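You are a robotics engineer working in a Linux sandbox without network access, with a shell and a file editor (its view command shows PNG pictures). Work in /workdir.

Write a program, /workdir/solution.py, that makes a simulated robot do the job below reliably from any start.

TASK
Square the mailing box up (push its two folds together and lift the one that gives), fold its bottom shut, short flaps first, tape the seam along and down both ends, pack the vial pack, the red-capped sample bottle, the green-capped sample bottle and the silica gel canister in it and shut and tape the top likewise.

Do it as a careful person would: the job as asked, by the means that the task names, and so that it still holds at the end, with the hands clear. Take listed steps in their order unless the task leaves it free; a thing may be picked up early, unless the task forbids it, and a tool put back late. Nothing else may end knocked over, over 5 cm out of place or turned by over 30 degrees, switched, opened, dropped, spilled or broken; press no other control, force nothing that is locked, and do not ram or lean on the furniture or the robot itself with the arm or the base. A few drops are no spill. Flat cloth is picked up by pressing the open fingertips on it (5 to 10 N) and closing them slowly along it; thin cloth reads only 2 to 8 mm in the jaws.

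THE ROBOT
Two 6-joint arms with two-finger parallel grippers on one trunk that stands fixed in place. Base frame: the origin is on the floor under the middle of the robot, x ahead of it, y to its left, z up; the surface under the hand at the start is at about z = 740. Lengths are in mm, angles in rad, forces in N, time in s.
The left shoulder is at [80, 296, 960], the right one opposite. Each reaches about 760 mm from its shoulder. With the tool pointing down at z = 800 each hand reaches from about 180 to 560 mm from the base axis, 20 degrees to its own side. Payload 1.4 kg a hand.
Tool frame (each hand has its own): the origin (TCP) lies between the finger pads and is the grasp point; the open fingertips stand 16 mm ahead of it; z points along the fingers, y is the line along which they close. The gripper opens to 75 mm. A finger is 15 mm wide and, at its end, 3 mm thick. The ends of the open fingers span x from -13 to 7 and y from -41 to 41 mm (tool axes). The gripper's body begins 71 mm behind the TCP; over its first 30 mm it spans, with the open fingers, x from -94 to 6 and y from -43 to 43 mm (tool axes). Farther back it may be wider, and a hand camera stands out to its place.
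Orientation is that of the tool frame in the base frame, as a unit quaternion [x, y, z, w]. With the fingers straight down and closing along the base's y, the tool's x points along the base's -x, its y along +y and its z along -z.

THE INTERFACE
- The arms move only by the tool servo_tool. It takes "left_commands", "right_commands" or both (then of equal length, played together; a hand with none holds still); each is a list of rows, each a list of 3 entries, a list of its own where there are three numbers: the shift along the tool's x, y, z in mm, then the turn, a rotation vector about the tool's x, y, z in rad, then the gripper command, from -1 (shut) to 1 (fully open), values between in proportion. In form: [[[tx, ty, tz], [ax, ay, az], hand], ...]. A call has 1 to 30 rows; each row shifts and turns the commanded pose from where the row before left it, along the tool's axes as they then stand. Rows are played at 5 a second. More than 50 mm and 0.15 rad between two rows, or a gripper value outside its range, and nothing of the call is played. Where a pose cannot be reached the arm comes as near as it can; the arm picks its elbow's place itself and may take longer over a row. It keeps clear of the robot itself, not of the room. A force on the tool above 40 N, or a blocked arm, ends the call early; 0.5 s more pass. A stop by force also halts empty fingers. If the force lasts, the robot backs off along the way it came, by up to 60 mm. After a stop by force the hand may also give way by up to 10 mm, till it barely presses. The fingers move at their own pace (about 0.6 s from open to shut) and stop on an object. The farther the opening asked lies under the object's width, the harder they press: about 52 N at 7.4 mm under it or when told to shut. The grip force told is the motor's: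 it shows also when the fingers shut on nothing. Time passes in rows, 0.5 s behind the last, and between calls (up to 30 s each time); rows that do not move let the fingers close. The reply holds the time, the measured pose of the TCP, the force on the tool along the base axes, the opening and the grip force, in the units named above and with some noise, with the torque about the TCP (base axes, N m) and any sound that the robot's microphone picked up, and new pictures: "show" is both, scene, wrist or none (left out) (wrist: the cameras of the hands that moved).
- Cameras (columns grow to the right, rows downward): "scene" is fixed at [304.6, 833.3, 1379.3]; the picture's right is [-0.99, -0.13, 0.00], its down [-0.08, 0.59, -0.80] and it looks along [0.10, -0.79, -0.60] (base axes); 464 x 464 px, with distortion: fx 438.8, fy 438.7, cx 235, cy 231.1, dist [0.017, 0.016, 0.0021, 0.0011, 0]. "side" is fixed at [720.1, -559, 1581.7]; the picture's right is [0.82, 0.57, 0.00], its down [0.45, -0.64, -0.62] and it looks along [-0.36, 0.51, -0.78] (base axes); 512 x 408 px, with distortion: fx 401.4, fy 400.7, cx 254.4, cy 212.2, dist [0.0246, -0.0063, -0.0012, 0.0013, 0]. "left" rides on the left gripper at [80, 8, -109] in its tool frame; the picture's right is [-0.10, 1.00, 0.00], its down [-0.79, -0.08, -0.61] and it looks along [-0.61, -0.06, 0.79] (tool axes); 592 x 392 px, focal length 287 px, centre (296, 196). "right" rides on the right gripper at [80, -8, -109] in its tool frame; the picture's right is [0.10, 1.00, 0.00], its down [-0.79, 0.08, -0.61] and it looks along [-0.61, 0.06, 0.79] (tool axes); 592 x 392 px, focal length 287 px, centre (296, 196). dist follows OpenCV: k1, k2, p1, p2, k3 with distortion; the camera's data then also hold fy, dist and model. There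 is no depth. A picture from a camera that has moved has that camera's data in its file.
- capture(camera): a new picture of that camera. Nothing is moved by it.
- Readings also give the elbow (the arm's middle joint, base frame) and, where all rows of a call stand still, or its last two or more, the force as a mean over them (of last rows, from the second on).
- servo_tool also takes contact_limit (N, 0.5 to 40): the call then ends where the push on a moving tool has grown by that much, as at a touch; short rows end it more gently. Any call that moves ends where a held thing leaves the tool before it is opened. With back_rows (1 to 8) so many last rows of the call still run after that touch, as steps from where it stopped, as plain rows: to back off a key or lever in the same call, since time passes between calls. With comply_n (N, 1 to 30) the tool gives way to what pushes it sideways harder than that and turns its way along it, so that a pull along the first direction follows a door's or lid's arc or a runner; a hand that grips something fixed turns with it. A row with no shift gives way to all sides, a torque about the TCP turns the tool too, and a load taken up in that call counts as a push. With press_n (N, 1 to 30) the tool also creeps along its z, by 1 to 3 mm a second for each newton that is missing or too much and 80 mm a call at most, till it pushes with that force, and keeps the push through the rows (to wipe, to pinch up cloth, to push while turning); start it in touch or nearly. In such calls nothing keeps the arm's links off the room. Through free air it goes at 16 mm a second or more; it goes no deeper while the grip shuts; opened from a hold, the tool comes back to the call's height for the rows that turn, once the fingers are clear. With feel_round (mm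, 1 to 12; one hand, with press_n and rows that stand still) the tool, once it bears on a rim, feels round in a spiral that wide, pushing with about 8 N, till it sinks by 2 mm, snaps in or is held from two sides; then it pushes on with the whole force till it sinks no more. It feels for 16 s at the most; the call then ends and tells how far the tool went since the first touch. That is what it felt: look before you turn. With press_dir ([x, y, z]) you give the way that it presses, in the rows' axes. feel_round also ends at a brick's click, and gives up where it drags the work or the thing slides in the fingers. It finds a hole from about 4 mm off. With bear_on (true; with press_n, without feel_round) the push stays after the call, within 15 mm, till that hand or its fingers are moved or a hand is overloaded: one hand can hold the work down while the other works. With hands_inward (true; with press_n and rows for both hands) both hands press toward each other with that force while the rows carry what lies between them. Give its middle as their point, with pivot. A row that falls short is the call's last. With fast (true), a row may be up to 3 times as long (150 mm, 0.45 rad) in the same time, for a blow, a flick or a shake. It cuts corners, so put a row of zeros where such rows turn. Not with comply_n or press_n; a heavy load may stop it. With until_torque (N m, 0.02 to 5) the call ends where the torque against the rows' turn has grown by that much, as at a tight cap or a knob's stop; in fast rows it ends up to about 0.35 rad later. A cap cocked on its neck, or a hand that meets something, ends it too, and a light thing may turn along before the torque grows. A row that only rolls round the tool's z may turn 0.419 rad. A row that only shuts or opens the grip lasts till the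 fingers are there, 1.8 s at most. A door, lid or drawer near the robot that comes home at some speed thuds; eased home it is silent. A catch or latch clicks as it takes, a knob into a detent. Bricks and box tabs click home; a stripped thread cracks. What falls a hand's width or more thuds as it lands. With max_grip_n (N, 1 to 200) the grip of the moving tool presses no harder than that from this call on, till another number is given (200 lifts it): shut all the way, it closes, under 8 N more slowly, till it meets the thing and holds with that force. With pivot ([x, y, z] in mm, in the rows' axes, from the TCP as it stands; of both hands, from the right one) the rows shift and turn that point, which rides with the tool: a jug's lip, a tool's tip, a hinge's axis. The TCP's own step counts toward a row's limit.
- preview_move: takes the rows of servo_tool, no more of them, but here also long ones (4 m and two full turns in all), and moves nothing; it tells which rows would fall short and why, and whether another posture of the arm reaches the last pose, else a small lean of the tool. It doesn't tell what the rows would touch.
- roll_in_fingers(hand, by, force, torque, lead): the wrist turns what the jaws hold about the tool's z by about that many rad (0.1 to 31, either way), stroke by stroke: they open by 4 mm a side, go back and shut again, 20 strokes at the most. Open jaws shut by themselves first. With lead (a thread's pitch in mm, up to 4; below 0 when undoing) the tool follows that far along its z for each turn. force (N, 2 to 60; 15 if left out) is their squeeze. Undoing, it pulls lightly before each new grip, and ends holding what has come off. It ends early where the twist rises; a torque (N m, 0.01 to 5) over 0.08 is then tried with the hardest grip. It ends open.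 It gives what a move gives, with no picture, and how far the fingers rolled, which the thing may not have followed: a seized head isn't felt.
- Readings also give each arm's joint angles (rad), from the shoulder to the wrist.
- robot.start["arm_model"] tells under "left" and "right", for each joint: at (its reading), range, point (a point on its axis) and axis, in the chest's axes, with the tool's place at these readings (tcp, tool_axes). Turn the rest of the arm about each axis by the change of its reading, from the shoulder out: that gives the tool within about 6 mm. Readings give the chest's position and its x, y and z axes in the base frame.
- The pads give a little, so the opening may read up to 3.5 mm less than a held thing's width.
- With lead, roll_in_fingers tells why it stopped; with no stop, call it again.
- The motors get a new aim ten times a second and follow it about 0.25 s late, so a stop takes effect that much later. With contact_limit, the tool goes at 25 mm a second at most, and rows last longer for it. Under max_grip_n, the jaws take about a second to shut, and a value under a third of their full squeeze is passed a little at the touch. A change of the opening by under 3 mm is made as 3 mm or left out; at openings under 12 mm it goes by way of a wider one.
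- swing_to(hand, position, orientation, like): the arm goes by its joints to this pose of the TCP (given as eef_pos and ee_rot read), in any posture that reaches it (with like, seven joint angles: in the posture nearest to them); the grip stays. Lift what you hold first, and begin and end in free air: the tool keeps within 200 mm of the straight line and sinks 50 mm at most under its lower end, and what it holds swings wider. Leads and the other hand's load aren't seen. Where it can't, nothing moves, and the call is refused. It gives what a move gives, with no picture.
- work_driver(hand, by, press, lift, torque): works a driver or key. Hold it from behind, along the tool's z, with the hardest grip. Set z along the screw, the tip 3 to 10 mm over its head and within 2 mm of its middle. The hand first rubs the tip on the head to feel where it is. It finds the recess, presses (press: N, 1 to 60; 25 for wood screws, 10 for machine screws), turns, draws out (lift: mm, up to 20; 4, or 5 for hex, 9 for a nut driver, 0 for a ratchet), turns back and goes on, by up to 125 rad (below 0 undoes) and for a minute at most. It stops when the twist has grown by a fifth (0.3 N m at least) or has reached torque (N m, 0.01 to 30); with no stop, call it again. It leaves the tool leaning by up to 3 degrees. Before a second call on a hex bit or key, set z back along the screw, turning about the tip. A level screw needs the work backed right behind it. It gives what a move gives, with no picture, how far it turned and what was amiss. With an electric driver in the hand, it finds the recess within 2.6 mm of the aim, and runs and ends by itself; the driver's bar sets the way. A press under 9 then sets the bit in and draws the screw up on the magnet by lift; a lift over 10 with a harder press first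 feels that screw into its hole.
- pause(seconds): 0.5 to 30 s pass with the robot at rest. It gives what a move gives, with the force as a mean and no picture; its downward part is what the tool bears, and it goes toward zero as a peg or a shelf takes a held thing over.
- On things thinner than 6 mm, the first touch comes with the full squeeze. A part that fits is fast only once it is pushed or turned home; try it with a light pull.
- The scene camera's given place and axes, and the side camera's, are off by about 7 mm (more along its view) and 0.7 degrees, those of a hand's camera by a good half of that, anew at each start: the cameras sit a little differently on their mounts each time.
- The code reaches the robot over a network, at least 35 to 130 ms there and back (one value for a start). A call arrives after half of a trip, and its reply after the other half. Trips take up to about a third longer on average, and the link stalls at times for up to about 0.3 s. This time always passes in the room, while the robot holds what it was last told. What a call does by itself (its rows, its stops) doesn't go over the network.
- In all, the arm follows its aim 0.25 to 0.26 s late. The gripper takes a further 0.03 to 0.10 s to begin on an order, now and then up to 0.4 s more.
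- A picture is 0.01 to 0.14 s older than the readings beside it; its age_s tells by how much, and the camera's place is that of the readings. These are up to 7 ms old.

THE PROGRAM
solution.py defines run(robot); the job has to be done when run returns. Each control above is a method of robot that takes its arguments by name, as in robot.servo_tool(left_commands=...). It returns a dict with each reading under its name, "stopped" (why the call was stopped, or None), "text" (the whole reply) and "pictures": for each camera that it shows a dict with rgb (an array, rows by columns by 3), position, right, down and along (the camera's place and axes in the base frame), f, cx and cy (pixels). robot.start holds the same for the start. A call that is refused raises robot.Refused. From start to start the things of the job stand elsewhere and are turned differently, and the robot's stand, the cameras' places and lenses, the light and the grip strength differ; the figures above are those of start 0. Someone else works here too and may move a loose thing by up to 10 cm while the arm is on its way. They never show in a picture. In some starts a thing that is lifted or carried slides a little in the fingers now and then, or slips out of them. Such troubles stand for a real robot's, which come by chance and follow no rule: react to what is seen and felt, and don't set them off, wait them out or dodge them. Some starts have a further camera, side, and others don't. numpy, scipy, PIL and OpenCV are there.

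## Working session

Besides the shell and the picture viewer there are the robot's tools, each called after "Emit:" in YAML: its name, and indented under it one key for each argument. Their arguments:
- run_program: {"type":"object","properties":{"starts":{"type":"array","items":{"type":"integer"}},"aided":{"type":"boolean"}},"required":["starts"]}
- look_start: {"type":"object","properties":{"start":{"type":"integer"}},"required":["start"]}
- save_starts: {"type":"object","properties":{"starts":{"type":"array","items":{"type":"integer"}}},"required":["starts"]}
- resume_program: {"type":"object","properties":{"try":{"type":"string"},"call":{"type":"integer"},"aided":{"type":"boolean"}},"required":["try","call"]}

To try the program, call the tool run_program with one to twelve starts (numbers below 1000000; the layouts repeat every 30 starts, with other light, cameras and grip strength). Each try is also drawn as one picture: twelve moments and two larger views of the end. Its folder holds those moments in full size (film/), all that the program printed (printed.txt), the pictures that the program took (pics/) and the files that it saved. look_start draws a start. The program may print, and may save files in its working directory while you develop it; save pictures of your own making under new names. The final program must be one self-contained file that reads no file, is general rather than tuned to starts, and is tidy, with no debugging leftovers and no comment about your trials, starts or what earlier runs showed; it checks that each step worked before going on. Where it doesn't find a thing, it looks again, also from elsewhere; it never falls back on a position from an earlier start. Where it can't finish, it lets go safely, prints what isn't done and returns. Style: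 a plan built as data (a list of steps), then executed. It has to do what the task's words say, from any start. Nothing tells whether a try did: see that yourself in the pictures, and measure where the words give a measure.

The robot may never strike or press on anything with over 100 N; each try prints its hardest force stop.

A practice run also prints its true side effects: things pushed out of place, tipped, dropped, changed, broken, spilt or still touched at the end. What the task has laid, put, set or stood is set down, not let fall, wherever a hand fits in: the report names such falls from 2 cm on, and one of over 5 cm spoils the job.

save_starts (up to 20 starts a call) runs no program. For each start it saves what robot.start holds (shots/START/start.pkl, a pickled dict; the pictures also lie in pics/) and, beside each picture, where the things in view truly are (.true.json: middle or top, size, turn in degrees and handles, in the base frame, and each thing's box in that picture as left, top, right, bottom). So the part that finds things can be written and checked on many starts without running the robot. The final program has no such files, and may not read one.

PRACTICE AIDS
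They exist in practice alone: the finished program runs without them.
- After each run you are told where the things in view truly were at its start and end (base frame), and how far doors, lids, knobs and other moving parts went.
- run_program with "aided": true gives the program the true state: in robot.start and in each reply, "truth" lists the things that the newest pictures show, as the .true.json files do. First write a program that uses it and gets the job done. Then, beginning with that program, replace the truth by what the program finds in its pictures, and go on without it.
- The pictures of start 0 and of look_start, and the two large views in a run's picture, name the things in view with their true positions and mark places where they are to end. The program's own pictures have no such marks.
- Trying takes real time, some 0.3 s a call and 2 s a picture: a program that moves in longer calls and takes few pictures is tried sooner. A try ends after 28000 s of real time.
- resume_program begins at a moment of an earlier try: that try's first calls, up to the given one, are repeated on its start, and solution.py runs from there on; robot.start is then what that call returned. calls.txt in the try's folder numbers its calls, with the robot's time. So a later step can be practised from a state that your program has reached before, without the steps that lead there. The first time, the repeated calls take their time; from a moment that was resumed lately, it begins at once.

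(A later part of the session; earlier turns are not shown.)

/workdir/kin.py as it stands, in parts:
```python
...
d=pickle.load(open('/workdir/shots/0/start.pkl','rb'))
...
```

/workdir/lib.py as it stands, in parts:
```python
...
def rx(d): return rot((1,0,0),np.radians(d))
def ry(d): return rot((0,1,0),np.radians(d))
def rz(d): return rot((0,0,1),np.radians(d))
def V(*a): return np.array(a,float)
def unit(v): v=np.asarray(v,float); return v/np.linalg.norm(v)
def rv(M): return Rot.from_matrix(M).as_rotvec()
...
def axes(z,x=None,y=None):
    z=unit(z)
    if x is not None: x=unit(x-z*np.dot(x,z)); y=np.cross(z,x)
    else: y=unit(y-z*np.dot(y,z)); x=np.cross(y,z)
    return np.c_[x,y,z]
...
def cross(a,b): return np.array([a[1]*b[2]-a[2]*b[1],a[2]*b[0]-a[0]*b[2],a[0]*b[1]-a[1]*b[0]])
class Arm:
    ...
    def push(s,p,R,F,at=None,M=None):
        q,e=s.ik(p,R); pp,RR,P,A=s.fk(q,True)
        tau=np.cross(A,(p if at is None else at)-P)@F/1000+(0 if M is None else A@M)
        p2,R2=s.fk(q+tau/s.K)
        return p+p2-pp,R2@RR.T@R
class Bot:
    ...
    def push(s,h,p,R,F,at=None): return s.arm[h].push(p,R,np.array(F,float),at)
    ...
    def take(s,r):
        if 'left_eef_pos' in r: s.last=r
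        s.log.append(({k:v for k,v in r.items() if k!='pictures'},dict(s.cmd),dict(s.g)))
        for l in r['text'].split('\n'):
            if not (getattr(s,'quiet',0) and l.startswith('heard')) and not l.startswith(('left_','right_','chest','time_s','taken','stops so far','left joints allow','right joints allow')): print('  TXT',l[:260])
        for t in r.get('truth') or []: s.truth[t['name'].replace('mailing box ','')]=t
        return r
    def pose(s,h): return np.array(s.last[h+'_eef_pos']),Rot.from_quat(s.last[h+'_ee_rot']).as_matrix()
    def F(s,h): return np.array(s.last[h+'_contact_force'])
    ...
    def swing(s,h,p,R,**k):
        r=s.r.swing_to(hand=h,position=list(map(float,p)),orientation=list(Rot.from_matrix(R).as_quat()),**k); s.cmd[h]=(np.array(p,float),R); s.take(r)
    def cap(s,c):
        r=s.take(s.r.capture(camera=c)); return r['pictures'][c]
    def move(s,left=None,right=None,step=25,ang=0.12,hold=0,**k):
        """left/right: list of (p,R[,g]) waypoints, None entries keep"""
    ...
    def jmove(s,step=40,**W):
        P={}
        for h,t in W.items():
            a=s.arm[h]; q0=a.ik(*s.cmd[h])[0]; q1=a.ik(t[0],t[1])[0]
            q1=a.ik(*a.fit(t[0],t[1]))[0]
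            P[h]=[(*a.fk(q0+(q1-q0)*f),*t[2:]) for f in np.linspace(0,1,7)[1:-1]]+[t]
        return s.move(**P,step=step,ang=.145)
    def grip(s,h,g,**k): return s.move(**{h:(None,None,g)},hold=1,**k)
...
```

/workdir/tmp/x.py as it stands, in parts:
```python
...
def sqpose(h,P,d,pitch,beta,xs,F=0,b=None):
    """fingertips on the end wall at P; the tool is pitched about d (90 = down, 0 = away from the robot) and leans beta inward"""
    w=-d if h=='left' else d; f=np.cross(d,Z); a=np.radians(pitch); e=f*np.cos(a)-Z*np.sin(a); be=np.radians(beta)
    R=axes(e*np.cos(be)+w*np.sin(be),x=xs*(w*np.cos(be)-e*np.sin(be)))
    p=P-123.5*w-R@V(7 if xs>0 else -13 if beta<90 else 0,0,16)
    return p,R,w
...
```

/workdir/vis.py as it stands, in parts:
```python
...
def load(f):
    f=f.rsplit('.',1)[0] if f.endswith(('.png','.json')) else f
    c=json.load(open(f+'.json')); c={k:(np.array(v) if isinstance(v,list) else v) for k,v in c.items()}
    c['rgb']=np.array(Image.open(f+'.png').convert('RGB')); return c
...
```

Emit:
resume_program:
  try: "051_start0"
  call: 260
  aided: true

```text
start 0: the program ran to its end; ended at 495 s after 53 calls; force stops 0; side effects: none; picture: runs/054_start0/film.png
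truly, at the start (base frame, mm): mailing box middle [427.0, 32.0, 742.0], turned -87.0 degrees; vial pack middle [358.0, 258.0, 759.0], turned -87.0 degrees; mailing box inside top [383.0, 30.0, 828.0], turned -87.0 degrees; red-capped sample bottle middle [301.0, -331.0, 775.0], turned -74.0 degrees; green-capped sample bottle middle [554.0, 244.0, 775.0], turned 61.0 degrees; silica gel canister middle [598.0, 375.0, 761.0], turned -93.0 degrees; mailing box back bottom flap middle [341.0, -142.0, 752.0], turned to 0.0 degrees (shut 90.0, open 0.0); mailing box right bottom flap middle [347.0, -177.0, 745.0], turned to -0.0 degrees (shut 90.0, open 0.0); mailing box back wall middle [435.0, -138.0, 752.0], turned to 178.0 degrees (shut 90.0, open 0.0); mailing box right wall middle [437.0, -173.0, 745.0], turned to 2.0 degrees (shut 90.0, open 0.0); mailing box front bottom flap middle [333.0, 28.0, 742.0], turned to 0.0 degrees (shut 90.0, open 0.0); mailing box left bottom flap middle [336.0, 63.0, 749.0], turned to 0.0 degrees (shut 90.0, open 0.0); mailing box left wall middle [426.0, 67.0, 749.0], turned to 2.0 degrees (shut 90.0, open 0.0); mailing box back top flap middle [529.0, -133.0, 752.0], turned to 0.0 degrees (shut 90.0, open 0.0); mailing box right top flap middle [527.0, -169.0, 745.0], turned to -0.0 degrees (shut 90.0, open 0.0); mailing box front top flap middle [521.0, 36.0, 742.0], turned to 0.0 degrees (shut 90.0, open 0.0)
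truly, at the end (base frame, mm): mailing box middle [382.0, 28.0, 897.0], turned -88.0 degrees; vial pack middle [358.0, 258.0, 759.0], turned -87.0 degrees; mailing box inside top [469.0, 39.0, 940.0], turned -88.0 degrees; red-capped sample bottle middle [301.0, -331.0, 775.0], turned -74.0 degrees; green-capped sample bottle middle [554.0, 245.0, 775.0], turned 62.0 degrees; silica gel canister middle [598.0, 375.0, 761.0], turned -93.0 degrees; mailing box left bottom flap middle [465.0, 113.0, 923.0], turned to 95.7 degrees (shut 90.0, open 0.0); mailing box left wall middle [465.0, 147.0, 872.0], turned to 87.9 degrees (shut 90.0, open 0.0); mailing box right top flap middle [472.0, -109.0, 833.0], turned to 1.4 degrees (shut 90.0, open 0.0); mailing box right wall middle [472.0, -92.0, 922.0], turned to 87.9 degrees (shut 90.0, open 0.0); mailing box front bottom flap middle [425.0, 39.0, 946.0], turned to 90.4 degrees (shut 90.0, open 0.0); mailing box back bottom flap middle [513.0, 36.0, 947.0], turned to 90.2 degrees (shut 90.0, open 0.0); mailing box left top flap middle [465.0, 128.0, 785.0], turned to 0.8 degrees (shut 90.0, open 0.0); mailing box back wall middle [556.0, 27.0, 897.0], turned to 92.1 degrees (shut 90.0, open 0.0); mailing box right bottom flap middle [473.0, -43.0, 950.0], turned to 102.1 degrees (shut 90.0, open 0.0); mailing box front top flap middle [380.0, 9.0, 805.0], turned to -2.2 degrees (shut 90.0, open 0.0)
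truly, parts that move: mailing box back bottom flap turns from 90 (shut) to 0 (open) degrees: 0 at the start, 0 to 90.4 on the way, 90.2 at the end; mailing box right bottom flap turns from 90 (shut) to 0 (open) degrees: -0 at the start, -0 to 102.6 on the way, 102.1 at the end; mailing box back wall turns from 90 (shut) to 0 (open) degrees: 178 at the start, 92.1 to 178 on the way, 92.1 at the end; mailing box right wall turns from 90 (shut) to 0 (open) degrees: 2 at the start, 2 to 87.9 on the way, 87.9 at the end; mailing box front bottom flap turns from 90 (shut) to 0 (open) degrees: 0 at the start, 0 to 90.4 on the way, 90.4 at the end; mailing box left bottom flap turns from 90 (shut) to 0 (open) degrees: 0 at the start, 0 to 96 on the way, 95.7 at the end; mailing box left wall turns from 90 (shut) to 0 (open) degrees: 2 at the start, 2 to 87.9 on the way, 87.9 at the end; mailing box back top flap turns from 90 (shut) to 0 (open) degrees: 0 at the start, 0 to 1.2 on the way, 1.1 at the end
 rw=88 fbf=90 bbf=90 bw=92 ftf=-3 [385.0, -27.0, 876.0] -80.0 90
hinges rbf=102 lbf=96 fbf=90 rw=88 bbf=90 lw=88 bw=92 [382.0, -23.0, 876.0] -80.0 90
O [468.  -11.5 927. ] az 100.0
on L [441.  77. 938.] [-0. -1.  5.] R [472. -94. 949.] [1. 1. 9.] lbf=96 rbf=102 rw=88 lw=88 fbf=90 bbf=90 bw=92 [383.0, -23.0, 876.0] -80.0 90
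moved L [446.  80. 938.] [-4. -1.  4.] R [472. -90. 950.] [ 2. -1.  7.] lbf=96 rbf=102 lw=88 rw=88 fbf=90 bbf=90 bw=92 ftf=-2 [385.0, -22.0, 876.0] -80.0 90
hinges rbf=102 lbf=96 fbf=90 rw=88 bbf=90 lw=88 bw=92 [382.0, -23.0, 876.0] -80.0 90
O [468. -11. 927.] az 100.0
near L [437. 137. 880.] [-1.  1.  0.] R [ 489. -160.  877.] [ 2. -1. -0.] rw=88 lw=88 lbf=96 rbf=102 fbf=90 bbf=90 bw=92 [383.0, -23.0, 876.0] -81.0 90
 t477.4 l p[437.  136.7 879.7] dp[-2.8  1.8  1.2] dR[ 0.1  0.  -0.2] F[-1.2  0.9  0.3] w56.8 g0.0  
 t477.4 r p[ 489.  -160.4  877.1] dp[-1.1 -2.4 -1.4] dR[0.2 0.3 0.2] F[ 2.1 -0.9 -0.3] w55.8 g0.1  
squeezed L [432. 123. 883.] [-4. 12.  0.] R [ 486. -149.  879.] [  4. -10.  -1.] rw=88 lw=88 lbf=96 rbf=102 fbf=90 bbf=90 bw=92 [384.0, -24.0, 877.0] -79.0 90
lifted L [432. 120. 901.] [-3. 11. -1.] R [ 490. -150.  896.] [  4. -10.  -3.] rw=88 lw=88 lbf=96 rbf=102 fbf=90 bbf=90 bw=92 [386.0, -28.0, 894.0] -78.0 90
th15 L [434. 121. 927.] [-3.  9. -1.] R [ 484. -148.  911.] [ 0. -9. -3.] rw=88 lw=88 lbf=96 rbf=102 fbf=90 bbf=90 bw=92 [386.0, -31.0, 884.0] -73.0 90
th30 L [432. 125. 928.] [-2. 10. -2.] R [ 479. -146.  924.] [  1. -10.  -3.] rw=88 lw=88 lbf=96 rbf=102 fbf=90 bbf=90 bw=92 [386.0, -24.0, 879.0] -74.0 90
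th45 L [435. 130. 927.] [-3. 12.  2.] R [ 472. -144.  928.] [ -1. -11.  -0.] rw=88 lw=88 lbf=96 rbf=102 fbf=90 bbf=90 bw=92 [391.0, -16.0, 877.0] -77.0 90
th60 L [442. 131. 930.] [-2. 10.  2.] R [ 465. -144.  913.] [  5. -12.  -1.] rw=88 lw=88 lbf=96 rbf=102 fbf=90 bbf=90 bw=92 [391.0, -14.0, 876.0] -79.0 90
th75 L [452. 132. 934.] [-2.  9.  8.] R [ 449. -142.  887.] [  2. -13.  -1.] rw=88 lbf=96 lw=88 rbf=102 fbf=90 bbf=90 bw=92 [382.0, -7.0, 876.0] -85.0 90
th90 L [468. 133. 937.] [-4.  7. 16.] R [ 434. -141.  854.] [ -4. -10.   0.] rw=88 lbf=96 lw=88 rbf=102 fbf=90 bbf=90 bw=92 [379.0, -3.0, 876.0] -88.0 90
down L [476. 133. 934.] [-1.  8. 17.] R [ 433. -141.  832.] [ -2. -11.   1.] lbf=96 lw=88 rw=88 rbf=102 fbf=90 bbf=90 bw=92 [378.0, -2.0, 876.0] -88.0 90
free L [480. 171. 929.] [-2.  1. 19.] R [ 435. -171.  832.] [ 3.  0. -2.] lbf=96 lw=88 rw=88 fbf=90 bbf=90 bw=92 rbf=102 ftf=-2 [382.0, 28.0, 897.0] -88.0 90
```

```bash
cd /workdir; head -24 runs/054_start0/printed.txt; ./pic 54 side 4 1.5 130,60,370,260 -10:
```

```text
sync t440.4 l p[432.6  64.5 968.6] dp[-0.2 -0.1 -1.5] dR[ 0.  -0.  -0.1] F[-1.9  1.4 -1. ] w0.0 g40.5  
sync t441.2 r p[ 432.7 -113.3  977.3] dp[ 0.  -0.8 -1.5] dR[ 0.   0.1 -0.1] F[-2.5 -1.6 -0.3] w0.0 g38.5  
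hinges lbf=96 rbf=103 fbf=90 lw=88 bbf=90 rw=88 bw=92 [364.0, -80.0, 876.0] -67.0 90
O [445.  -48.5 927. ] az 113.0
on L [403.  36. 939.] [ 2. -0.  6.] R [ 468. -123.  950.] [2. 2. 9.] lbf=96 rbf=103 lw=88 rw=88 fbf=90 bbf=90 bw=92 [366.0, -79.0, 876.0] -67.0 90
moved L [448.  76. 939.] [-2. -1.  4.] R [470. -94. 950.] [-1. -2.  5.] lbf=96 rbf=103 lw=88 rw=88 fbf=90 bbf=90 bw=92 ftf=-2 [382.0, -35.0, 876.0] -78.0 90
hinges rbf=102 lbf=96 fbf=90 bbf=90 lw=88 rw=88 bw=92 [380.0, -33.0, 876.0] -78.0 90
O [465.5 -18.  927. ] az 102.0
on L [436.  70. 939.] [1. 0. 5.] R [472. -98. 949.] [0. 1. 7.] lbf=96 rbf=102 lw=88 rw=88 fbf=90 bbf=90 bw=92 [380.0, -33.0, 876.0] -78.0 90
moved L [447.  78. 938.] [-3. -1.  4.] R [473. -92. 950.] [ 2. -1.  7.] lbf=96 rbf=102 lw=88 rw=88 fbf=90 bbf=90 bw=92 ftf=-3 [385.0, -27.0, 876.0] -80.0 90
hinges rbf=102 lbf=96 fbf=90 rw=88 bbf=90 lw=88 bw=92 [382.0, -23.0, 876.0] -80.0 90
O [468.  -11.5 927. ] az 100.0
on L [441.  77. 938.] [-0. -1.  5.] R [472. -94. 949.] [1. 1. 9.] lbf=96 rbf=102 rw=88 lw=88 fbf=90 bbf=90 bw=92 [383.0, -23.0, 876.0] -80.0 90
moved L [446.  80. 938.] [-4. -1.  4.] R [472. -90. 950.] [ 2. -1.  7.] lbf=96 rbf=102 lw=88 rw=88 fbf=90 bbf=90 bw=92 ftf=-2 [385.0, -22.0, 876.0] -80.0 90
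hinges rbf=102 lbf=96 fbf=90 rw=88 bbf=90 lw=88 bw=92 [382.0, -23.0, 876.0] -80.0 90
O [468. -11. 927.] az 100.0
near L [437. 137. 880.] [-1.  1.  0.] R [ 489. -160.  877.] [ 2. -1. -0.] rw=88 lw=88 lbf=96 rbf=102 fbf=90 bbf=90 bw=92 [383.0, -23.0, 876.0] -81.0 90
 t477.4 l p[437.  136.7 879.7] dp[-2.8  1.8  1.2] dR[ 0.1  0.  -0.2] F[-1.2  0.9  0.3] w56.8 g0.0  
 t477.4 r p[ 489.  -160.4  877.1] dp[-1.1 -2.4 -1.4] dR[0.2 0.3 0.2] F[ 2.1 -0.9 -0.3] w55.8 g0.1  
squeezed L [432. 123. 883.] [-4. 12.  0.] R [ 486. -149.  879.] [  4. -10.  -1.] rw=88 lw=88 lbf=96 rbf=102 fbf=90 bbf=90 bw=92 [384.0, -24.0, 877.0] -79.0 90
lifted L [432. 120. 901.] [-3. 11. -1.] R [ 490. -150.  896.] [  4. -10.  -3.] rw=88 lw=88 lbf=96 rbf=102 fbf=90 bbf=90 bw=92 [386.0, -28.0, 894.0] -78.0 90
th15 L [434. 121. 927.] [-3.  9. -1.] R [ 484. -148.  911.] [ 0. -9. -3.] rw=88 lw=88 lbf=96 rbf=102 fbf=90 bbf=90 bw=92 [386.0, -31.0, 884.0] -73.0 90
th30 L [432. 125. 928.] [-2. 10. -2.] R [ 479. -146.  924.] [  1. -10.  -3.] rw=88 lw=88 lbf=96 rbf=102 fbf=90 bbf=90 bw=92 [386.0, -24.0, 879.0] -74.0 90
th45 L [435. 130. 927.] [-3. 12.  2.] R [ 472. -144.  928.] [ -1. -11.  -0.] rw=88 lw=88 lbf=96 rbf=102 fbf=90 bbf=90 bw=92 [391.0, -16.0, 877.0] -77.0 90
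10
```

View /workdir/tmp/m.png

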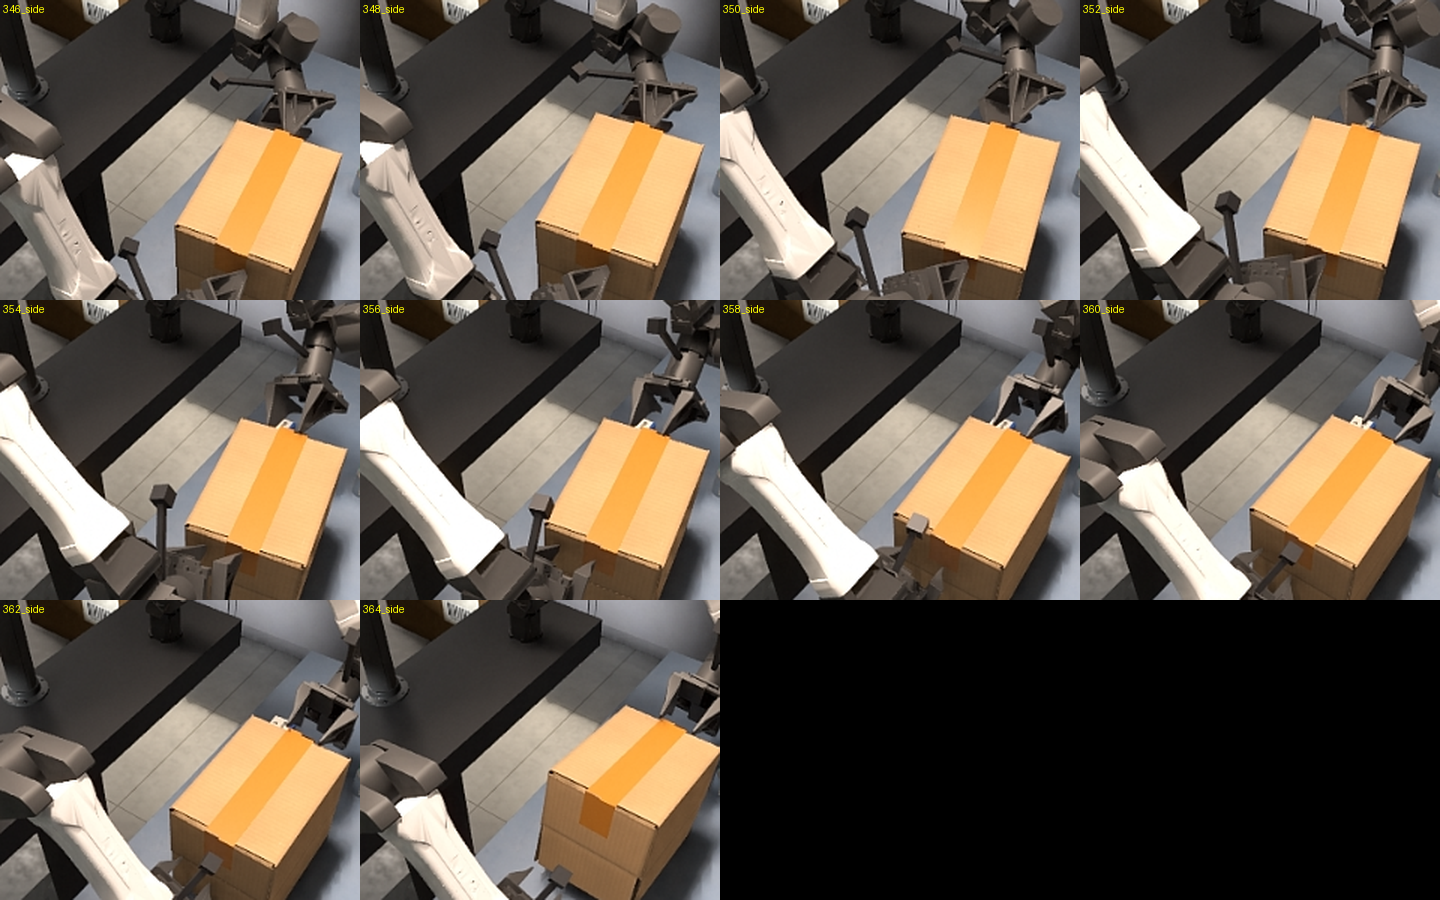

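```bash
cd /workdir; grep -n "" runs/054_start0/calls.txt | sed -n '290,300p'; cat > exp/e25.py <<'E'
SG={"left":-1,"right":1}
def bp(b,tag):
    T={}
    for c in('side',): b.cap(c); T.update({t['name'].replace('mailing box ',''):t for t in b.log[-1][0]['truth']})
    f=T.get('front bottom flap'); k=T.get('back bottom flap'); w=T.get('back wall') or T.get('right wall')
    O=(np.array(f['pivot'])+k['pivot'])/2; d=np.array(f['axis']); d*=np.sign(d[1]); n=unit(np.array(k['pivot'])-f['pivot']); B=axes(np.cross(n,d),y=d)
    o=''
    for h in SG:
        p,R=b.pose(h); o+=f" {h[0]} "+' '.join(str((B.T@(p+R@V(7,y*b.last[h+'_width']/2,16)-O)).round()) for y in(-1,1))+f" F{(B.T@b.F(h)).round()}"
    print(tag,O.round(),np.degrees(rv(B)).round(),o)
def main(b):
    O=V(468,-11,927); az=100; c0=O-93*Z; L=V(0,0,40); H=('left','right')
    for beta,xs,g,F in((55,1,.5,12),(80,1,.5,12),(55,1,.5,22)):
      def at(h,th,F=0,gap=0,lift=0):
        B=rz(az-90)@ry(th); P=c0+L+lift*Z
        p,R,w=sqpose(h,P,B[:,1],60+th,beta,xs); return b.push(h,p-gap*w,R,F*w+(F>0)*.6*Z,p+16*R[:,2])+(g,)
      b.move(**{h:at(h,0,0,20) for h in H},hold=1); b.move(**{h:at(h,0,F) for h in H},step=8,hold=2); bp(b,'sq')
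      b.move(**{h:at(h,0,F,0,35) for h in H},step=5,hold=1); bp(b,'lift'); b.take(b.r.pause(seconds=4)); bp(b,'4s')
      for th in (6,12): b.move(**{h:at(h,th,F,0,35) for h in H},ang=.03,hold=1); bp(b,th)
      b.move(**{h:[at(h,0,F,0,35),at(h,0,F)] for h in H},step=8); b.move(**{h:at(h,0,0,20) for h in H},step=10)
E
cat exp/fold2.py exp/gun.py exp/flip.py exp/e25.py > tmp/x.py; grep -n "477.4" runs/054_start0/calls.txt
```

```text
290:290 476.1 s servo_tool
291:291 477.4 s servo_tool
292:292 477.5 s capture
293:293 479.8 s servo_tool
294:294 479.9 s capture
295:295 481.6 s servo_tool
296:296 481.7 s capture
297:297 483.2 s servo_tool
298:298 483.3 s capture
299:299 484.7 s servo_tool
300:300 484.9 s capture
291:291 477.4 s servo_tool
```

```bash
cd /workdir; ./mk tmp/x.py 54 291
```

```text
/workdir/runs/054_start0 477.4 291 477.4 s servo_tool
```

Emit:
resume_program:
  try: "054_start0"
  call: 291
  aided: true

```text
start 0: the program ran to its end; ended at 537 s after 39 calls; force stops 0; side effects: none; picture: runs/055_start0/film.png
truly, at the start (base frame, mm): mailing box middle [427.0, 32.0, 742.0], turned -87.0 degrees; vial pack middle [358.0, 258.0, 759.0], turned -87.0 degrees; mailing box inside top [383.0, 30.0, 828.0], turned -87.0 degrees; red-capped sample bottle middle [301.0, -331.0, 775.0], turned -74.0 degrees; green-capped sample bottle middle [554.0, 244.0, 775.0], turned 61.0 degrees; silica gel canister middle [598.0, 375.0, 761.0], turned -93.0 degrees; mailing box back bottom flap middle [341.0, -142.0, 752.0], turned to 0.0 degrees (shut 90.0, open 0.0); mailing box right bottom flap middle [347.0, -177.0, 745.0], turned to -0.0 degrees (shut 90.0, open 0.0); mailing box back wall middle [435.0, -138.0, 752.0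], turned to 178.0 degrees (shut 90.0, open 0.0); mailing box right wall middle [437.0, -173.0, 745.0], turned to 2.0 degrees (shut 90.0, open 0.0); mailing box front bottom flap middle [333.0, 28.0, 742.0], turned to 0.0 degrees (shut 90.0, open 0.0); mailing box left bottom flap middle [336.0, 63.0, 749.0], turned to 0.0 degrees (shut 90.0, open 0.0); mailing box left wall middle [426.0, 67.0, 749.0], turned to 2.0 degrees (shut 90.0, open 0.0); mailing box back top flap middle [529.0, -133.0, 752.0], turned to 0.0 degrees (shut 90.0, open 0.0); mailing box right top flap middle [527.0, -169.0, 745.0], turned to -0.0 degrees (shut 90.0, open 0.0); mailing box front top flap middle [521.0, 36.0, 742.0], turned to 0.0 degrees (shut 90.0, open 0.0)
truly, at the end (base frame, mm): mailing box middle [376.0, -29.0, 876.0], turned -76.0 degrees; vial pack middle [358.0, 258.0, 759.0], turned -87.0 degrees; mailing box inside top [460.0, -8.0, 921.0], turned -76.0 degrees; red-capped sample bottle middle [301.0, -331.0, 775.0], turned -74.0 degrees; green-capped sample bottle middle [554.0, 245.0, 775.0], turned 62.0 degrees; silica gel canister middle [598.0, 375.0, 761.0], turned -93.0 degrees; mailing box right wall middle [491.0, -129.0, 876.0], turned to 87.9 degrees (shut 90.0, open 0.0); mailing box left wall middle [432.0, 107.0, 876.0], turned to 87.9 degrees (shut 90.0, open 0.0); mailing box left bottom flap middle [440.0, 65.0, 919.0], turned to 95.6 degrees (shut 90.0, open 0.0); mailing box right top flap middle [490.0, -129.0, 787.0], turned to -0.0 degrees (shut 90.0, open 0.0); mailing box right bottom flap middle [482.0, -88.0, 914.0], turned to 102.4 degrees (shut 90.0, open 0.0); mailing box left top flap middle [432.0, 106.0, 787.0], turned to 0.9 degrees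 (shut 90.0, open 0.0); mailing box front bottom flap middle [418.0, -19.0, 927.0], turned to 90.3 degrees (shut 90.0, open 0.0); mailing box back bottom flap middle [504.0, -4.0, 927.0], turned to 90.0 degrees (shut 90.0, open 0.0); mailing box back wall middle [546.0, 7.0, 876.0], turned to 92.1 degrees (shut 90.0, open 0.0); mailing box back top flap middle [545.0, 7.0, 783.0], turned to 0.7 degrees (shut 90.0, open 0.0)
truly, parts that move: mailing box back bottom flap turns from 90 (shut) to 0 (open) degrees: 0 at the start, 0 to 90.4 on the way, 90 at the end; mailing box right bottom flap turns from 90 (shut) to 0 (open) degrees: -0 at the start, -0 to 102.6 on the way, 102.4 at the end; mailing box back wall turns from 90 (shut) to 0 (open) degrees: 178 at the start, 92.1 to 178 on the way, 92.1 at the end; mailing box right wall turns from 90 (shut) to 0 (open) degrees: 2 at the start, 2 to 87.9 on the way, 87.9 at the end; mailing box front bottom flap turns from 90 (shut) to 0 (open) degrees: 0 at the start, 0 to 90.4 on the way, 90.3 at the end; mailing box left bottom flap turns from 90 (shut) to 0 (open) degrees: 0 at the start, 0 to 96 on the way, 95.6 at the end; mailing box left wall turns from 90 (shut) to 0 (open) degrees: 2 at the start, 2 to 87.9 on the way, 87.9 at the end; mailing box back top flap turns from 90 (shut) to 0 (open) degrees: 0 at the start, 0 to 1.2 on the way, 0.7 at the end
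sq [466. -14. 933.] [ 3.  0. 13.]  l [ 29. 120. -41.] [-20. 121. -70.] F[ 1. 11. -0.] r [ -31. -121.  -62.] [  17. -122.  -34.] F[ -0. -11.  -1.]
lift [462. -12. 931.] [ 2.  0. 15.]  l [ 33. 117.  -5.] [-15. 121. -34.] F[ 0. 11. -1.] r [ -31. -120.  -31.] [  17. -123.   -2.] F[ -1. -11.  -2.]
4s [462. -12. 931.] [ 2.  0. 15.]  l [ 33. 117.  -5.] [-15. 121. -34.] F[ 1. 12. -1.] r [ -31. -120.  -31.] [  17. -123.   -2.] F[ -1. -11.  -2.]
6 [460. -13. 929.] [ 1.  0. 16.]  l [ 36. 115.  -1.] [-15. 122. -25.] F[-3. 11. -0.] r [ -30. -119.  -25.] [  20. -124.   -0.] F[-2. -9. -1.]
12 [460. -14. 928.] [ 1.  0. 16.]  l [ 37. 114.  -0.] [-16. 122. -19.] F[-1. 13.  1.] r [ -30. -120.  -23.] [  22. -125.   -4.] F[ -1. -12.  -1.]
FIT right [0.3 3.4] end [0.3 3.4]
sq [463. -10. 928.] [ 0. -0. 14.]  l [ 35. 121. -35.] [-14. 125. -64.] F[-1. 11. -0.] r [ -29. -122.  -67.] [  19. -126.  -40.] F[-3. -7. -1.]
lift [462. -13. 960.] [ 3. -2. 14.]  l [ 36. 120. -35.] [-13. 124. -64.] F[ 0. 11. -0.] r [ -29. -122.  -64.] [  21. -126.  -39.] F[  1. -11.  -3.]
4s [462. -13. 960.] [ 3. -2. 14.]  l [ 36. 120. -35.] [-13. 124. -64.] F[ 1. 10. -1.] r [ -29. -123.  -64.] [  21. -126.  -38.] F[  1. -11.  -2.]
FIT left [0.2 2.5] end [0.2 2.5]
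FIT right [0.2 2.4] end [0.2 2.4]
6 [466. -12. 960.] [ 1.  2. 14.]  l [ 36. 120. -34.] [-14. 125. -61.] F[ 0. 10. -0.] r [ -30. -122.  -65.] [  20. -126.  -39.] F[-1. -9. -2.]
FIT left [0.2 3.3] end [0.2 3.3]
FIT right [0.2 2.9] end [0.2 2.9]
12 [471. -12. 956.] [ 2.  8. 14.]  l [ 37. 121. -33.] [-13. 126. -60.] F[ 0. 10. -1.] r [ -31. -122.  -64.] [  19. -126.  -39.] F[ -1. -10.  -3.]
FIT right [0.3 3.4] end [0.3 3.4]
sq [458. -31. 945.] [10.  1. 18.]  l [ 38. 119. -52.] [-10. 122. -83.] F[-1. 19. -1.] r [ -26. -114.  -70.] [  22. -114.  -42.] F[ -0. -19.  -0.]
lift [455. -36. 954.] [18.  3. 23.]  l [ 34. 117. -16.] [-11. 121. -51.] F[-1. 17. -2.] r [ -31. -112.  -48.] [  17. -113.  -20.] F[ -1. -18.  -1.]
4s [455. -36. 954.] [19.  3. 23.]  l [ 34. 117. -17.] [-11. 120. -52.] F[ 0. 17. -1.] r [ -31. -113.  -47.] [  18. -113.  -19.] F[ -0. -19.  -2.]
6 [458. -36. 956.] [20.  3. 21.]  l [ 33. 117. -16.] [-14. 121. -47.] F[-4. 15.  1.] r [ -33. -113.  -43.] [  18. -114.  -21.] F[ -3. -15.  -0.]
12 [459. -36. 957.] [21.  3. 19.]  l [ 33. 117. -20.] [-17. 121. -46.] F[-2. 16. -0.] r [ -34. -113.  -40.] [  19. -114.  -24.] F[ -1. -18.   0.]
```

```bash
cd /workdir; cat > exp/e26.py <<'E'
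def main(b):
    h='left'; P=V(300,420,740)
    b.swing(h,V(330,420,850),D); b.grip(h,-1)
    for ax,lean in [('y',0),('y',12),('y',22),('y',32),('y',45),('y',60),('f',10),('f',22),('f',35),('x',15),('x',30),('x',50)]:
        if ax=='y': R=ry(-lean)@D; t=V(-7 ,0,16)
        if ax=='f': R=rz(80)@ry(lean)@D; t=V(7,0,16)
        if ax=='x': R=rz(90)@rx(-lean)@D; t=V(0,0,16)
        P=V(440+lean,420,740); at=lambda y,F,up=0:b.push(h,P+V(0,y,up)-R@t,R,-F*Z,P+V(0,y,0))
        b.move(left=at(0,0,40),step=40); b.move(left=[at(0,0,5),at(0,10)],step=10); o=[]
        for y in (60,-40,60):
            b.move(left=at(y,10),step=10,hold=1); p,Rr=b.pose(h); o.append((round(y-(p+Rr@t-P)[1]),b.F(h).round().tolist()))
        print(ax,lean,o); b.move(left=[at(30,3),at(30,0,40)],step=20)
E
./mk exp/e26.py; grep -o '"name": "[a-z -]*", "centre": \[[^]]*\]' shots/*/pics/000_scene.true.json 2>/dev/null | head -0; python3 - <<'E'
import json,glob
for s in range(30):
    T={}
    for f in glob.glob(f'/workdir/shots/{s}/pics/*.true.json'):
        j=json.load(open(f)); j=j if isinstance(j,list) else j.get('things',j)
        for t in j: T[t['name']]=t
    print(s,[(n[:3],[round(x) for x in t['centre'][:2]]) for n,t in T.items() if 'mailing' not in n])
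E
```

```text
0 [('via', [358, 258]), ('red', [301, -331]), ('gre', [554, 244]), ('sil', [598, 375])]
1 [('via', [325, 250]), ('red', [351, -193]), ('gre', [519, 242]), ('sil', [502, 385])]
2 [('via', [465, 317]), ('red', [349, -330]), ('gre', [580, 234]), ('sil', [610, 133])]
3 [('via', [280, 279]), ('red', [366, -313]), ('gre', [546, -62]), ('sil', [607, 71])]
4 [('via', [333, 297]), ('red', [374, -332]), ('gre', [421, 239]), ('sil', [514, 322])]
5 [('via', [299, 258]), ('red', [260, -325]), ('gre', [569, 166]), ('sil', [525, 257])]
6 [('via', [339, 398]), ('red', [452, -242]), ('gre', [435, 372]), ('sil', [583, 292])]
7 [('via', [518, 297]), ('red', [343, -321]), ('gre', [592, 208]), ('sil', [486, 182])]
8 [('via', [381, 356]), ('red', [465, -274]), ('gre', [647, 266]), ('sil', [466, 230])]
9 [('via', [440, 321]), ('red', [315, -251]), ('gre', [551, 281]), ('sil', [327, 369])]
10 [('via', [318, 232]), ('red', [398, -347]), ('gre', [461, 167]), ('sil', [531, 186])]
11 [('via', [592, 193]), ('red', [412, -353]), ('gre', [636, 77]), ('sil', [369, 200])]
12 [('via', [480, 272]), ('red', [606, -317]), ('gre', [626, 257]), ('sil', [587, 182])]
13 [('via', [380, 309]), ('red', [495, -197]), ('gre', [311, 257]), ('sil', [421, 194])]
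14 [('via', [403, 125]), ('red', [309, -212]), ('gre', [490, 183]), ('sil', [326, -107])]
15 [('via', [532, 170]), ('red', [312, -313]), ('gre', [638, 181]), ('sil', [385, 313])]
16 [('via', [559, 294]), ('red', [336, -287]), ('gre', [517, 371]), ('sil', [383, 214])]
17 [('via', [351, 168]), ('red', [293, -354]), ('gre', [342, 255]), ('sil', [578, 84])]
18 [('via', [542, 305]), ('red', [423, -270]), ('gre', [663, 296]), ('sil', [445, 225])]
19 [('via', [387, 219]), ('red', [301, -335]), ('gre', [279, 212]), ('sil', [475, 181])]
20 [('via', [431, 339]), ('red', [485, -280]), ('gre', [642, 258]), ('sil', [406, 202])]
21 [('via', [408, 296]), ('red', [475, -305]), ('gre', [596, 288]), ('sil', [596, 222]), ('blu', [497, -418])]
22 [('via', [572, 382]), ('red', [357, -192]), ('gre', [359, 326]), ('sil', [475, 359])]
23 [('via', [369, 324]), ('red', [424, -290]), ('gre', [309, 234]), ('sil', [505, 249]), ('blu', [424, -406])]
24 [('via', [426, 388]), ('red', [418, -282]), ('gre', [521, 278]), ('sil', [550, 389])]
25 [('via', [426, 357]), ('red', [262, -266]), ('gre', [409, 222]), ('sil', [514, 224])]
26 [('via', [540, 140]), ('red', [297, -369]), ('gre', [582, 48]), ('sil', [456, 276])]
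27 [('via', [597, 324]), ('red', [396, -291]), ('gre', [488, 313]), ('sil', [407, 296])]
28 [('via', [472, 11]), ('red', [61, -519]), ('gre', [503, -173]), ('sil', [356, -2]), ('pac', [460, -456])]
29 [('via', [397, 306]), ('red', [348, -343]), ('gre', [304, 200]), ('sil', [517, 288])]
```

Emit:
run_program:
  starts: [17]

```text
start 17: the program ran to its end; ended at 165 s after 74 calls; force stops 7, the hardest at 46 N; side effects: none; picture: runs/056_start17/film.png
truly, at the start (base frame, mm): mailing box middle [364.0, -23.0, 742.0], turned -94.0 degrees; vial pack middle [351.0, 168.0, 759.0], turned 63.0 degrees; mailing box inside top [320.0, -20.0, 828.0], turned -94.0 degrees; red-capped sample bottle middle [293.0, -354.0, 775.0], turned -71.0 degrees; green-capped sample bottle middle [342.0, 255.0, 775.0], turned 164.0 degrees; silica gel canister middle [578.0, 84.0, 761.0], turned -38.0 degrees; mailing box back bottom flap middle [259.0, -186.0, 752.0], turned to 0.0 degrees (shut 90.0, open 0.0); mailing box back wall middle [353.0, -192.0, 752.0], turned to 178.0 degrees (shut 90.0, open 0.0); mailing box left bottom flap middle [277.0, 18.0, 749.0], turned to 0.0 degrees (shut 90.0, open 0.0); mailing box left wall middle [366.0, 12.0, 749.0], turned to 2.0 degrees (shut 90.0, open 0.0); mailing box right bottom flap middle [261.0, -221.0, 745.0], turned to -0.0 degrees (shut 90.0, open 0.0); mailing box right wall middle [350.0, -228.0, 745.0], turned to 2.0 degrees (shut 90.0, open 0.0); mailing box front bottom flap middle [270.0, -17.0, 742.0], turned to 0.0 degrees (shut 90.0, open 0.0); mailing box back top flap middle [446.0, -199.0, 752.0], turned to 0.0 degrees (shut 90.0, open 0.0); mailing box right top flap middle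 [440.0, -233.0, 745.0], turned to -0.0 degrees (shut 90.0, open 0.0); mailing box left top flap middle [456.0, 6.0, 749.0], turned to 0.0 degrees (shut 90.0, open 0.0)
truly, at the end (base frame, mm): mailing box middle [364.0, -23.0, 742.0], turned -94.0 degrees; vial pack middle [351.0, 168.0, 759.0], turned 63.0 degrees; mailing box inside top [320.0, -20.0, 828.0], turned -94.0 degrees; red-capped sample bottle middle [293.0, -354.0, 775.0], turned -71.0 degrees; green-capped sample bottle middle [342.0, 255.0, 775.0], turned 164.0 degrees; silica gel canister middle [578.0, 84.0, 761.0], turned -38.0 degrees; mailing box back bottom flap middle [259.0, -186.0, 752.0], turned to 0.0 degrees (shut 90.0, open 0.0); mailing box back wall middle [353.0, -192.0, 752.0], turned to 178.0 degrees (shut 90.0, open 0.0); mailing box right bottom flap middle [261.0, -221.0, 745.0], turned to -0.0 degrees (shut 90.0, open 0.0); mailing box right wall middle [350.0, -228.0, 745.0], turned to 2.0 degrees (shut 90.0, open 0.0); mailing box front bottom flap middle [270.0, -17.0, 742.0], turned to 0.0 degrees (shut 90.0, open 0.0); mailing box back top flap middle [446.0, -199.0, 752.0], turned to 0.0 degrees (shut 90.0, open 0.0); mailing box left bottom flap middle [277.0, 18.0, 749.0], turned to 0.0 degrees (shut 90.0, open 0.0); mailing box right top flap middle [440.0, -233.0, 745.0], turned to -0.0 degrees (shut 90.0, open 0.0); mailing box left wall middle [366.0, 12.0, 749.0], turned to 2.0 degrees (shut 90.0, open 0.0); mailing box front top flap middle [458.0, -29.0, 742.0], turned to 0.0 degrees (shut 90.0, open 0.0)
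truly, parts that move: mailing box back bottom flap turns from 90 (shut) to 0 (open) degrees: 0 at the start, 0 to 0 on the way, 0 at the end; mailing box back wall turns from 90 (shut) to 0 (open) degrees: 178 at the start, 178 to 178 on the way, 178 at the end; mailing box left bottom flap turns from 90 (shut) to 0 (open) degrees: 0 at the start, 0 to 0 on the way, 0 at the end; mailing box left wall turns from 90 (shut) to 0 (open) degrees: 2 at the start, 2 to 2 on the way, 2 at the end; mailing box right bottom flap turns from 90 (shut) to 0 (open) degrees: -0 at the start, -0 to -0 on the way, -0 at the end; mailing box right wall turns from 90 (shut) to 0 (open) degrees: 2 at the start, 2 to 2 on the way, 2 at the end; mailing box front bottom flap turns from 90 (shut) to 0 (open) degrees: 0 at the start, 0 to 0 on the way, 0 at the end; mailing box back top flap turns from 90 (shut) to 0 (open) degrees: 0 at the start, 0 to 0 on the way, 0 at the end
 readings are from after the stop); the commanded pose is now the measured one
  TXT stopped in row 12 (left hand): the force on the tool passed its limit at 46 N (the readings are from after the stop); the commanded pose is now the measured one
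STOPPED stopped in row 12 (left hand): the force on the tool passed its limit at 46 N (the readings are from after the stop); the commanded pose is now the measured one
  TXT stopped in row 11 (left hand): the force on the tool passed its limit at 42 N (the readings are from after the stop); the commanded pose is now the measured one
STOPPED stopped in row 11 (left hand): the force on the tool passed its limit at 42 N (the readings are from after the stop); the commanded pose is now the measured one
y 60 [(44, [2.0, 1.0, 7.0]), (-51, [-1.0, -1.0, 8.0]), (41, [1.0, 1.0, 8.0])]
f 10 [(45, [-1.0, -9.0, 10.0]), (-46, [-1.0, 8.0, 16.0]), (43, [0.0, -9.0, 9.0])]
  TXT stopped in row 8 (left hand): the force on the tool passed its limit at 40 N (the readings are from after the stop); the commanded pose is now the measured one
STOPPED stopped in row 8 (left hand): the force on the tool passed its limit at 40 N (the readings are from after the stop); the commanded pose is now the measured one
  TXT stopped in row 12 (left hand): the force on the tool passed its limit at 40 N (the readings are from after the stop); the commanded pose is now the measured one
STOPPED stopped in row 12 (left hand): the force on the tool passed its limit at 40 N (the readings are from after the stop); the commanded pose is now the measured one
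f 22 [(46, [3.0, 1.0, 1.0]), (-49, [-1.0, 10.0, 16.0]), (42, [4.0, 2.0, 1.0])]
FIT left [ 1.8 17.1] end [ 1.8 17.1]
FIT left [ 1.4 14. ] end [0.5 2.8]
  TXT stopped in row 11 (left hand): the force on the tool passed its limit at 40 N (the readings are from after the stop); the commanded pose is now the measured one
STOPPED stopped in row 11 (left hand): the force on the tool passed its limit at 40 N (the readings are from after the stop); the commanded pose is now the measured one
FIT left [ 2.3 11.6] end [ 2.3 11.6]
FIT left [ 2.3 11.6] end [ 2.3 11.6]
f 35 [(15, [8.0, -0.0, 5.0]), (-71, [-7.0, 7.0, 14.0]), (17, [6.0, -3.0, 7.0])]
FIT left [1.7 8.3] end [1.7 8.3]
x 15 [(44, [-1.0, -6.0, 7.0]), (-47, [-2.0, 7.0, 12.0]), (40, [0.0, -7.0, 6.0])]
x 30 [(46, [0.0, -8.0, 8.0]), (-44, [-5.0, 8.0, 13.0]), (45, [-2.0, -11.0, 12.0])]
x 50 [(48, [1.0, -8.0, 9.0]), (-41, [-10.0, 8.0, 16.0]), (47, [1.0, -7.0, 9.0])]
```

```bash
cd /workdir; grep -v -e TXT -e STOP runs/056_start17/printed.txt
```

```text
y 0 [(52, [-0.0, -9.0, 9.0]), (-38, [1.0, 8.0, 8.0]), (51, [1.0, -7.0, 8.0])]
y 12 [(53, [-1.0, -8.0, 12.0]), (-36, [1.0, 7.0, 10.0]), (53, [0.0, -9.0, 12.0])]
y 22 [(52, [0.0, -8.0, 14.0]), (-37, [-0.0, 6.0, 12.0]), (52, [-0.0, -8.0, 13.0])]
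y 32 [(51, [-2.0, -8.0, 17.0]), (-37, [-0.0, 6.0, 12.0]), (51, [-1.0, -8.0, 16.0])]
y 45 [(51, [-4.0, -8.0, 19.0]), (-37, [-6.0, 6.0, 18.0]), (51, [-4.0, -8.0, 18.0])]
y 60 [(44, [2.0, 1.0, 7.0]), (-51, [-1.0, -1.0, 8.0]), (41, [1.0, 1.0, 8.0])]
f 10 [(45, [-1.0, -9.0, 10.0]), (-46, [-1.0, 8.0, 16.0]), (43, [0.0, -9.0, 9.0])]
f 22 [(46, [3.0, 1.0, 1.0]), (-49, [-1.0, 10.0, 16.0]), (42, [4.0, 2.0, 1.0])]
FIT left [ 1.8 17.1] end [ 1.8 17.1]
FIT left [ 1.4 14. ] end [0.5 2.8]
FIT left [ 2.3 11.6] end [ 2.3 11.6]
FIT left [ 2.3 11.6] end [ 2.3 11.6]
f 35 [(15, [8.0, -0.0, 5.0]), (-71, [-7.0, 7.0, 14.0]), (17, [6.0, -3.0, 7.0])]
FIT left [1.7 8.3] end [1.7 8.3]
x 15 [(44, [-1.0, -6.0, 7.0]), (-47, [-2.0, 7.0, 12.0]), (40, [0.0, -7.0, 6.0])]
x 30 [(46, [0.0, -8.0, 8.0]), (-44, [-5.0, 8.0, 13.0]), (45, [-2.0, -11.0, 12.0])]
x 50 [(48, [1.0, -8.0, 9.0]), (-41, [-10.0, 8.0, 16.0]), (47, [1.0, -7.0, 9.0])]
```

```bash
cd /workdir; cat > exp/e25.py <<'E'
SG={"left":-1,"right":1}
def bp(b):
    T={}
    for c in('side',): b.cap(c); T.update({t['name'].replace('mailing box ',''):t for t in b.log[-1][0]['truth']})
    f=T.get('front bottom flap'); k=T.get('back bottom flap')
    O=(np.array(f['pivot'])+k['pivot'])/2; d=np.array(f['axis']); d*=np.sign(d[1]); n=unit(np.array(k['pivot'])-f['pivot']); return O,axes(np.cross(n,d),y=d)
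def main(b):
    H=('left','right')
    for beta,xs,F,pi in((72,1,10,50),(64,1,10,50),(64,-1,10,50),(55,-1,10,50),(45,-1,10,50),(55,1,6,50),(55,1,10,25),(35,1,10,50),(20,1,10,50)):
      O,B0=bp(b); az=90+np.degrees(rv(B0))[2]; c0=O-93*Z; L=V(0,0,33)
      def at(h,th,F=0,gap=0,lift=0):
        B=rz(az-90)@ry(th); P=c0+L+lift*Z
        p,R,w=sqpose(h,P,B[:,1],pi+th,beta,xs); return b.push(h,p-gap*w,R,F*w+(F>0)*.6*Z,p+16*R[:,2])+(.3,)
      b.jmove(**{h:at(h,0,0,35) for h in H}); b.move(**{h:at(h,0,0,5) for h in H}); b.move(**{h:at(h,0,F) for h in H},step=8,hold=2); o=[]
      for th,l in((0,0),(0,25),(12,30)):
          b.move(**{h:at(h,th,F,0,l) for h in H},step=5,ang=.04,hold=1); O1,B=bp(b); o+=[(O1-O).round(),np.degrees(rv(B@B0.T)).round()]
      print(beta,xs,F,pi,*o)
      b.move(**{h:[at(h,0,F,0,25),at(h,0,F)] for h in H},step=8); b.move(**{h:at(h,0,0,35) for h in H},step=10)
E
cat exp/fold2.py exp/gun.py exp/flip.py exp/e25.py > tmp/x.py;  ./mk tmp/x.py 54 291
```

```text
/workdir/runs/054_start0 477.4 291 477.4 s servo_tool
```

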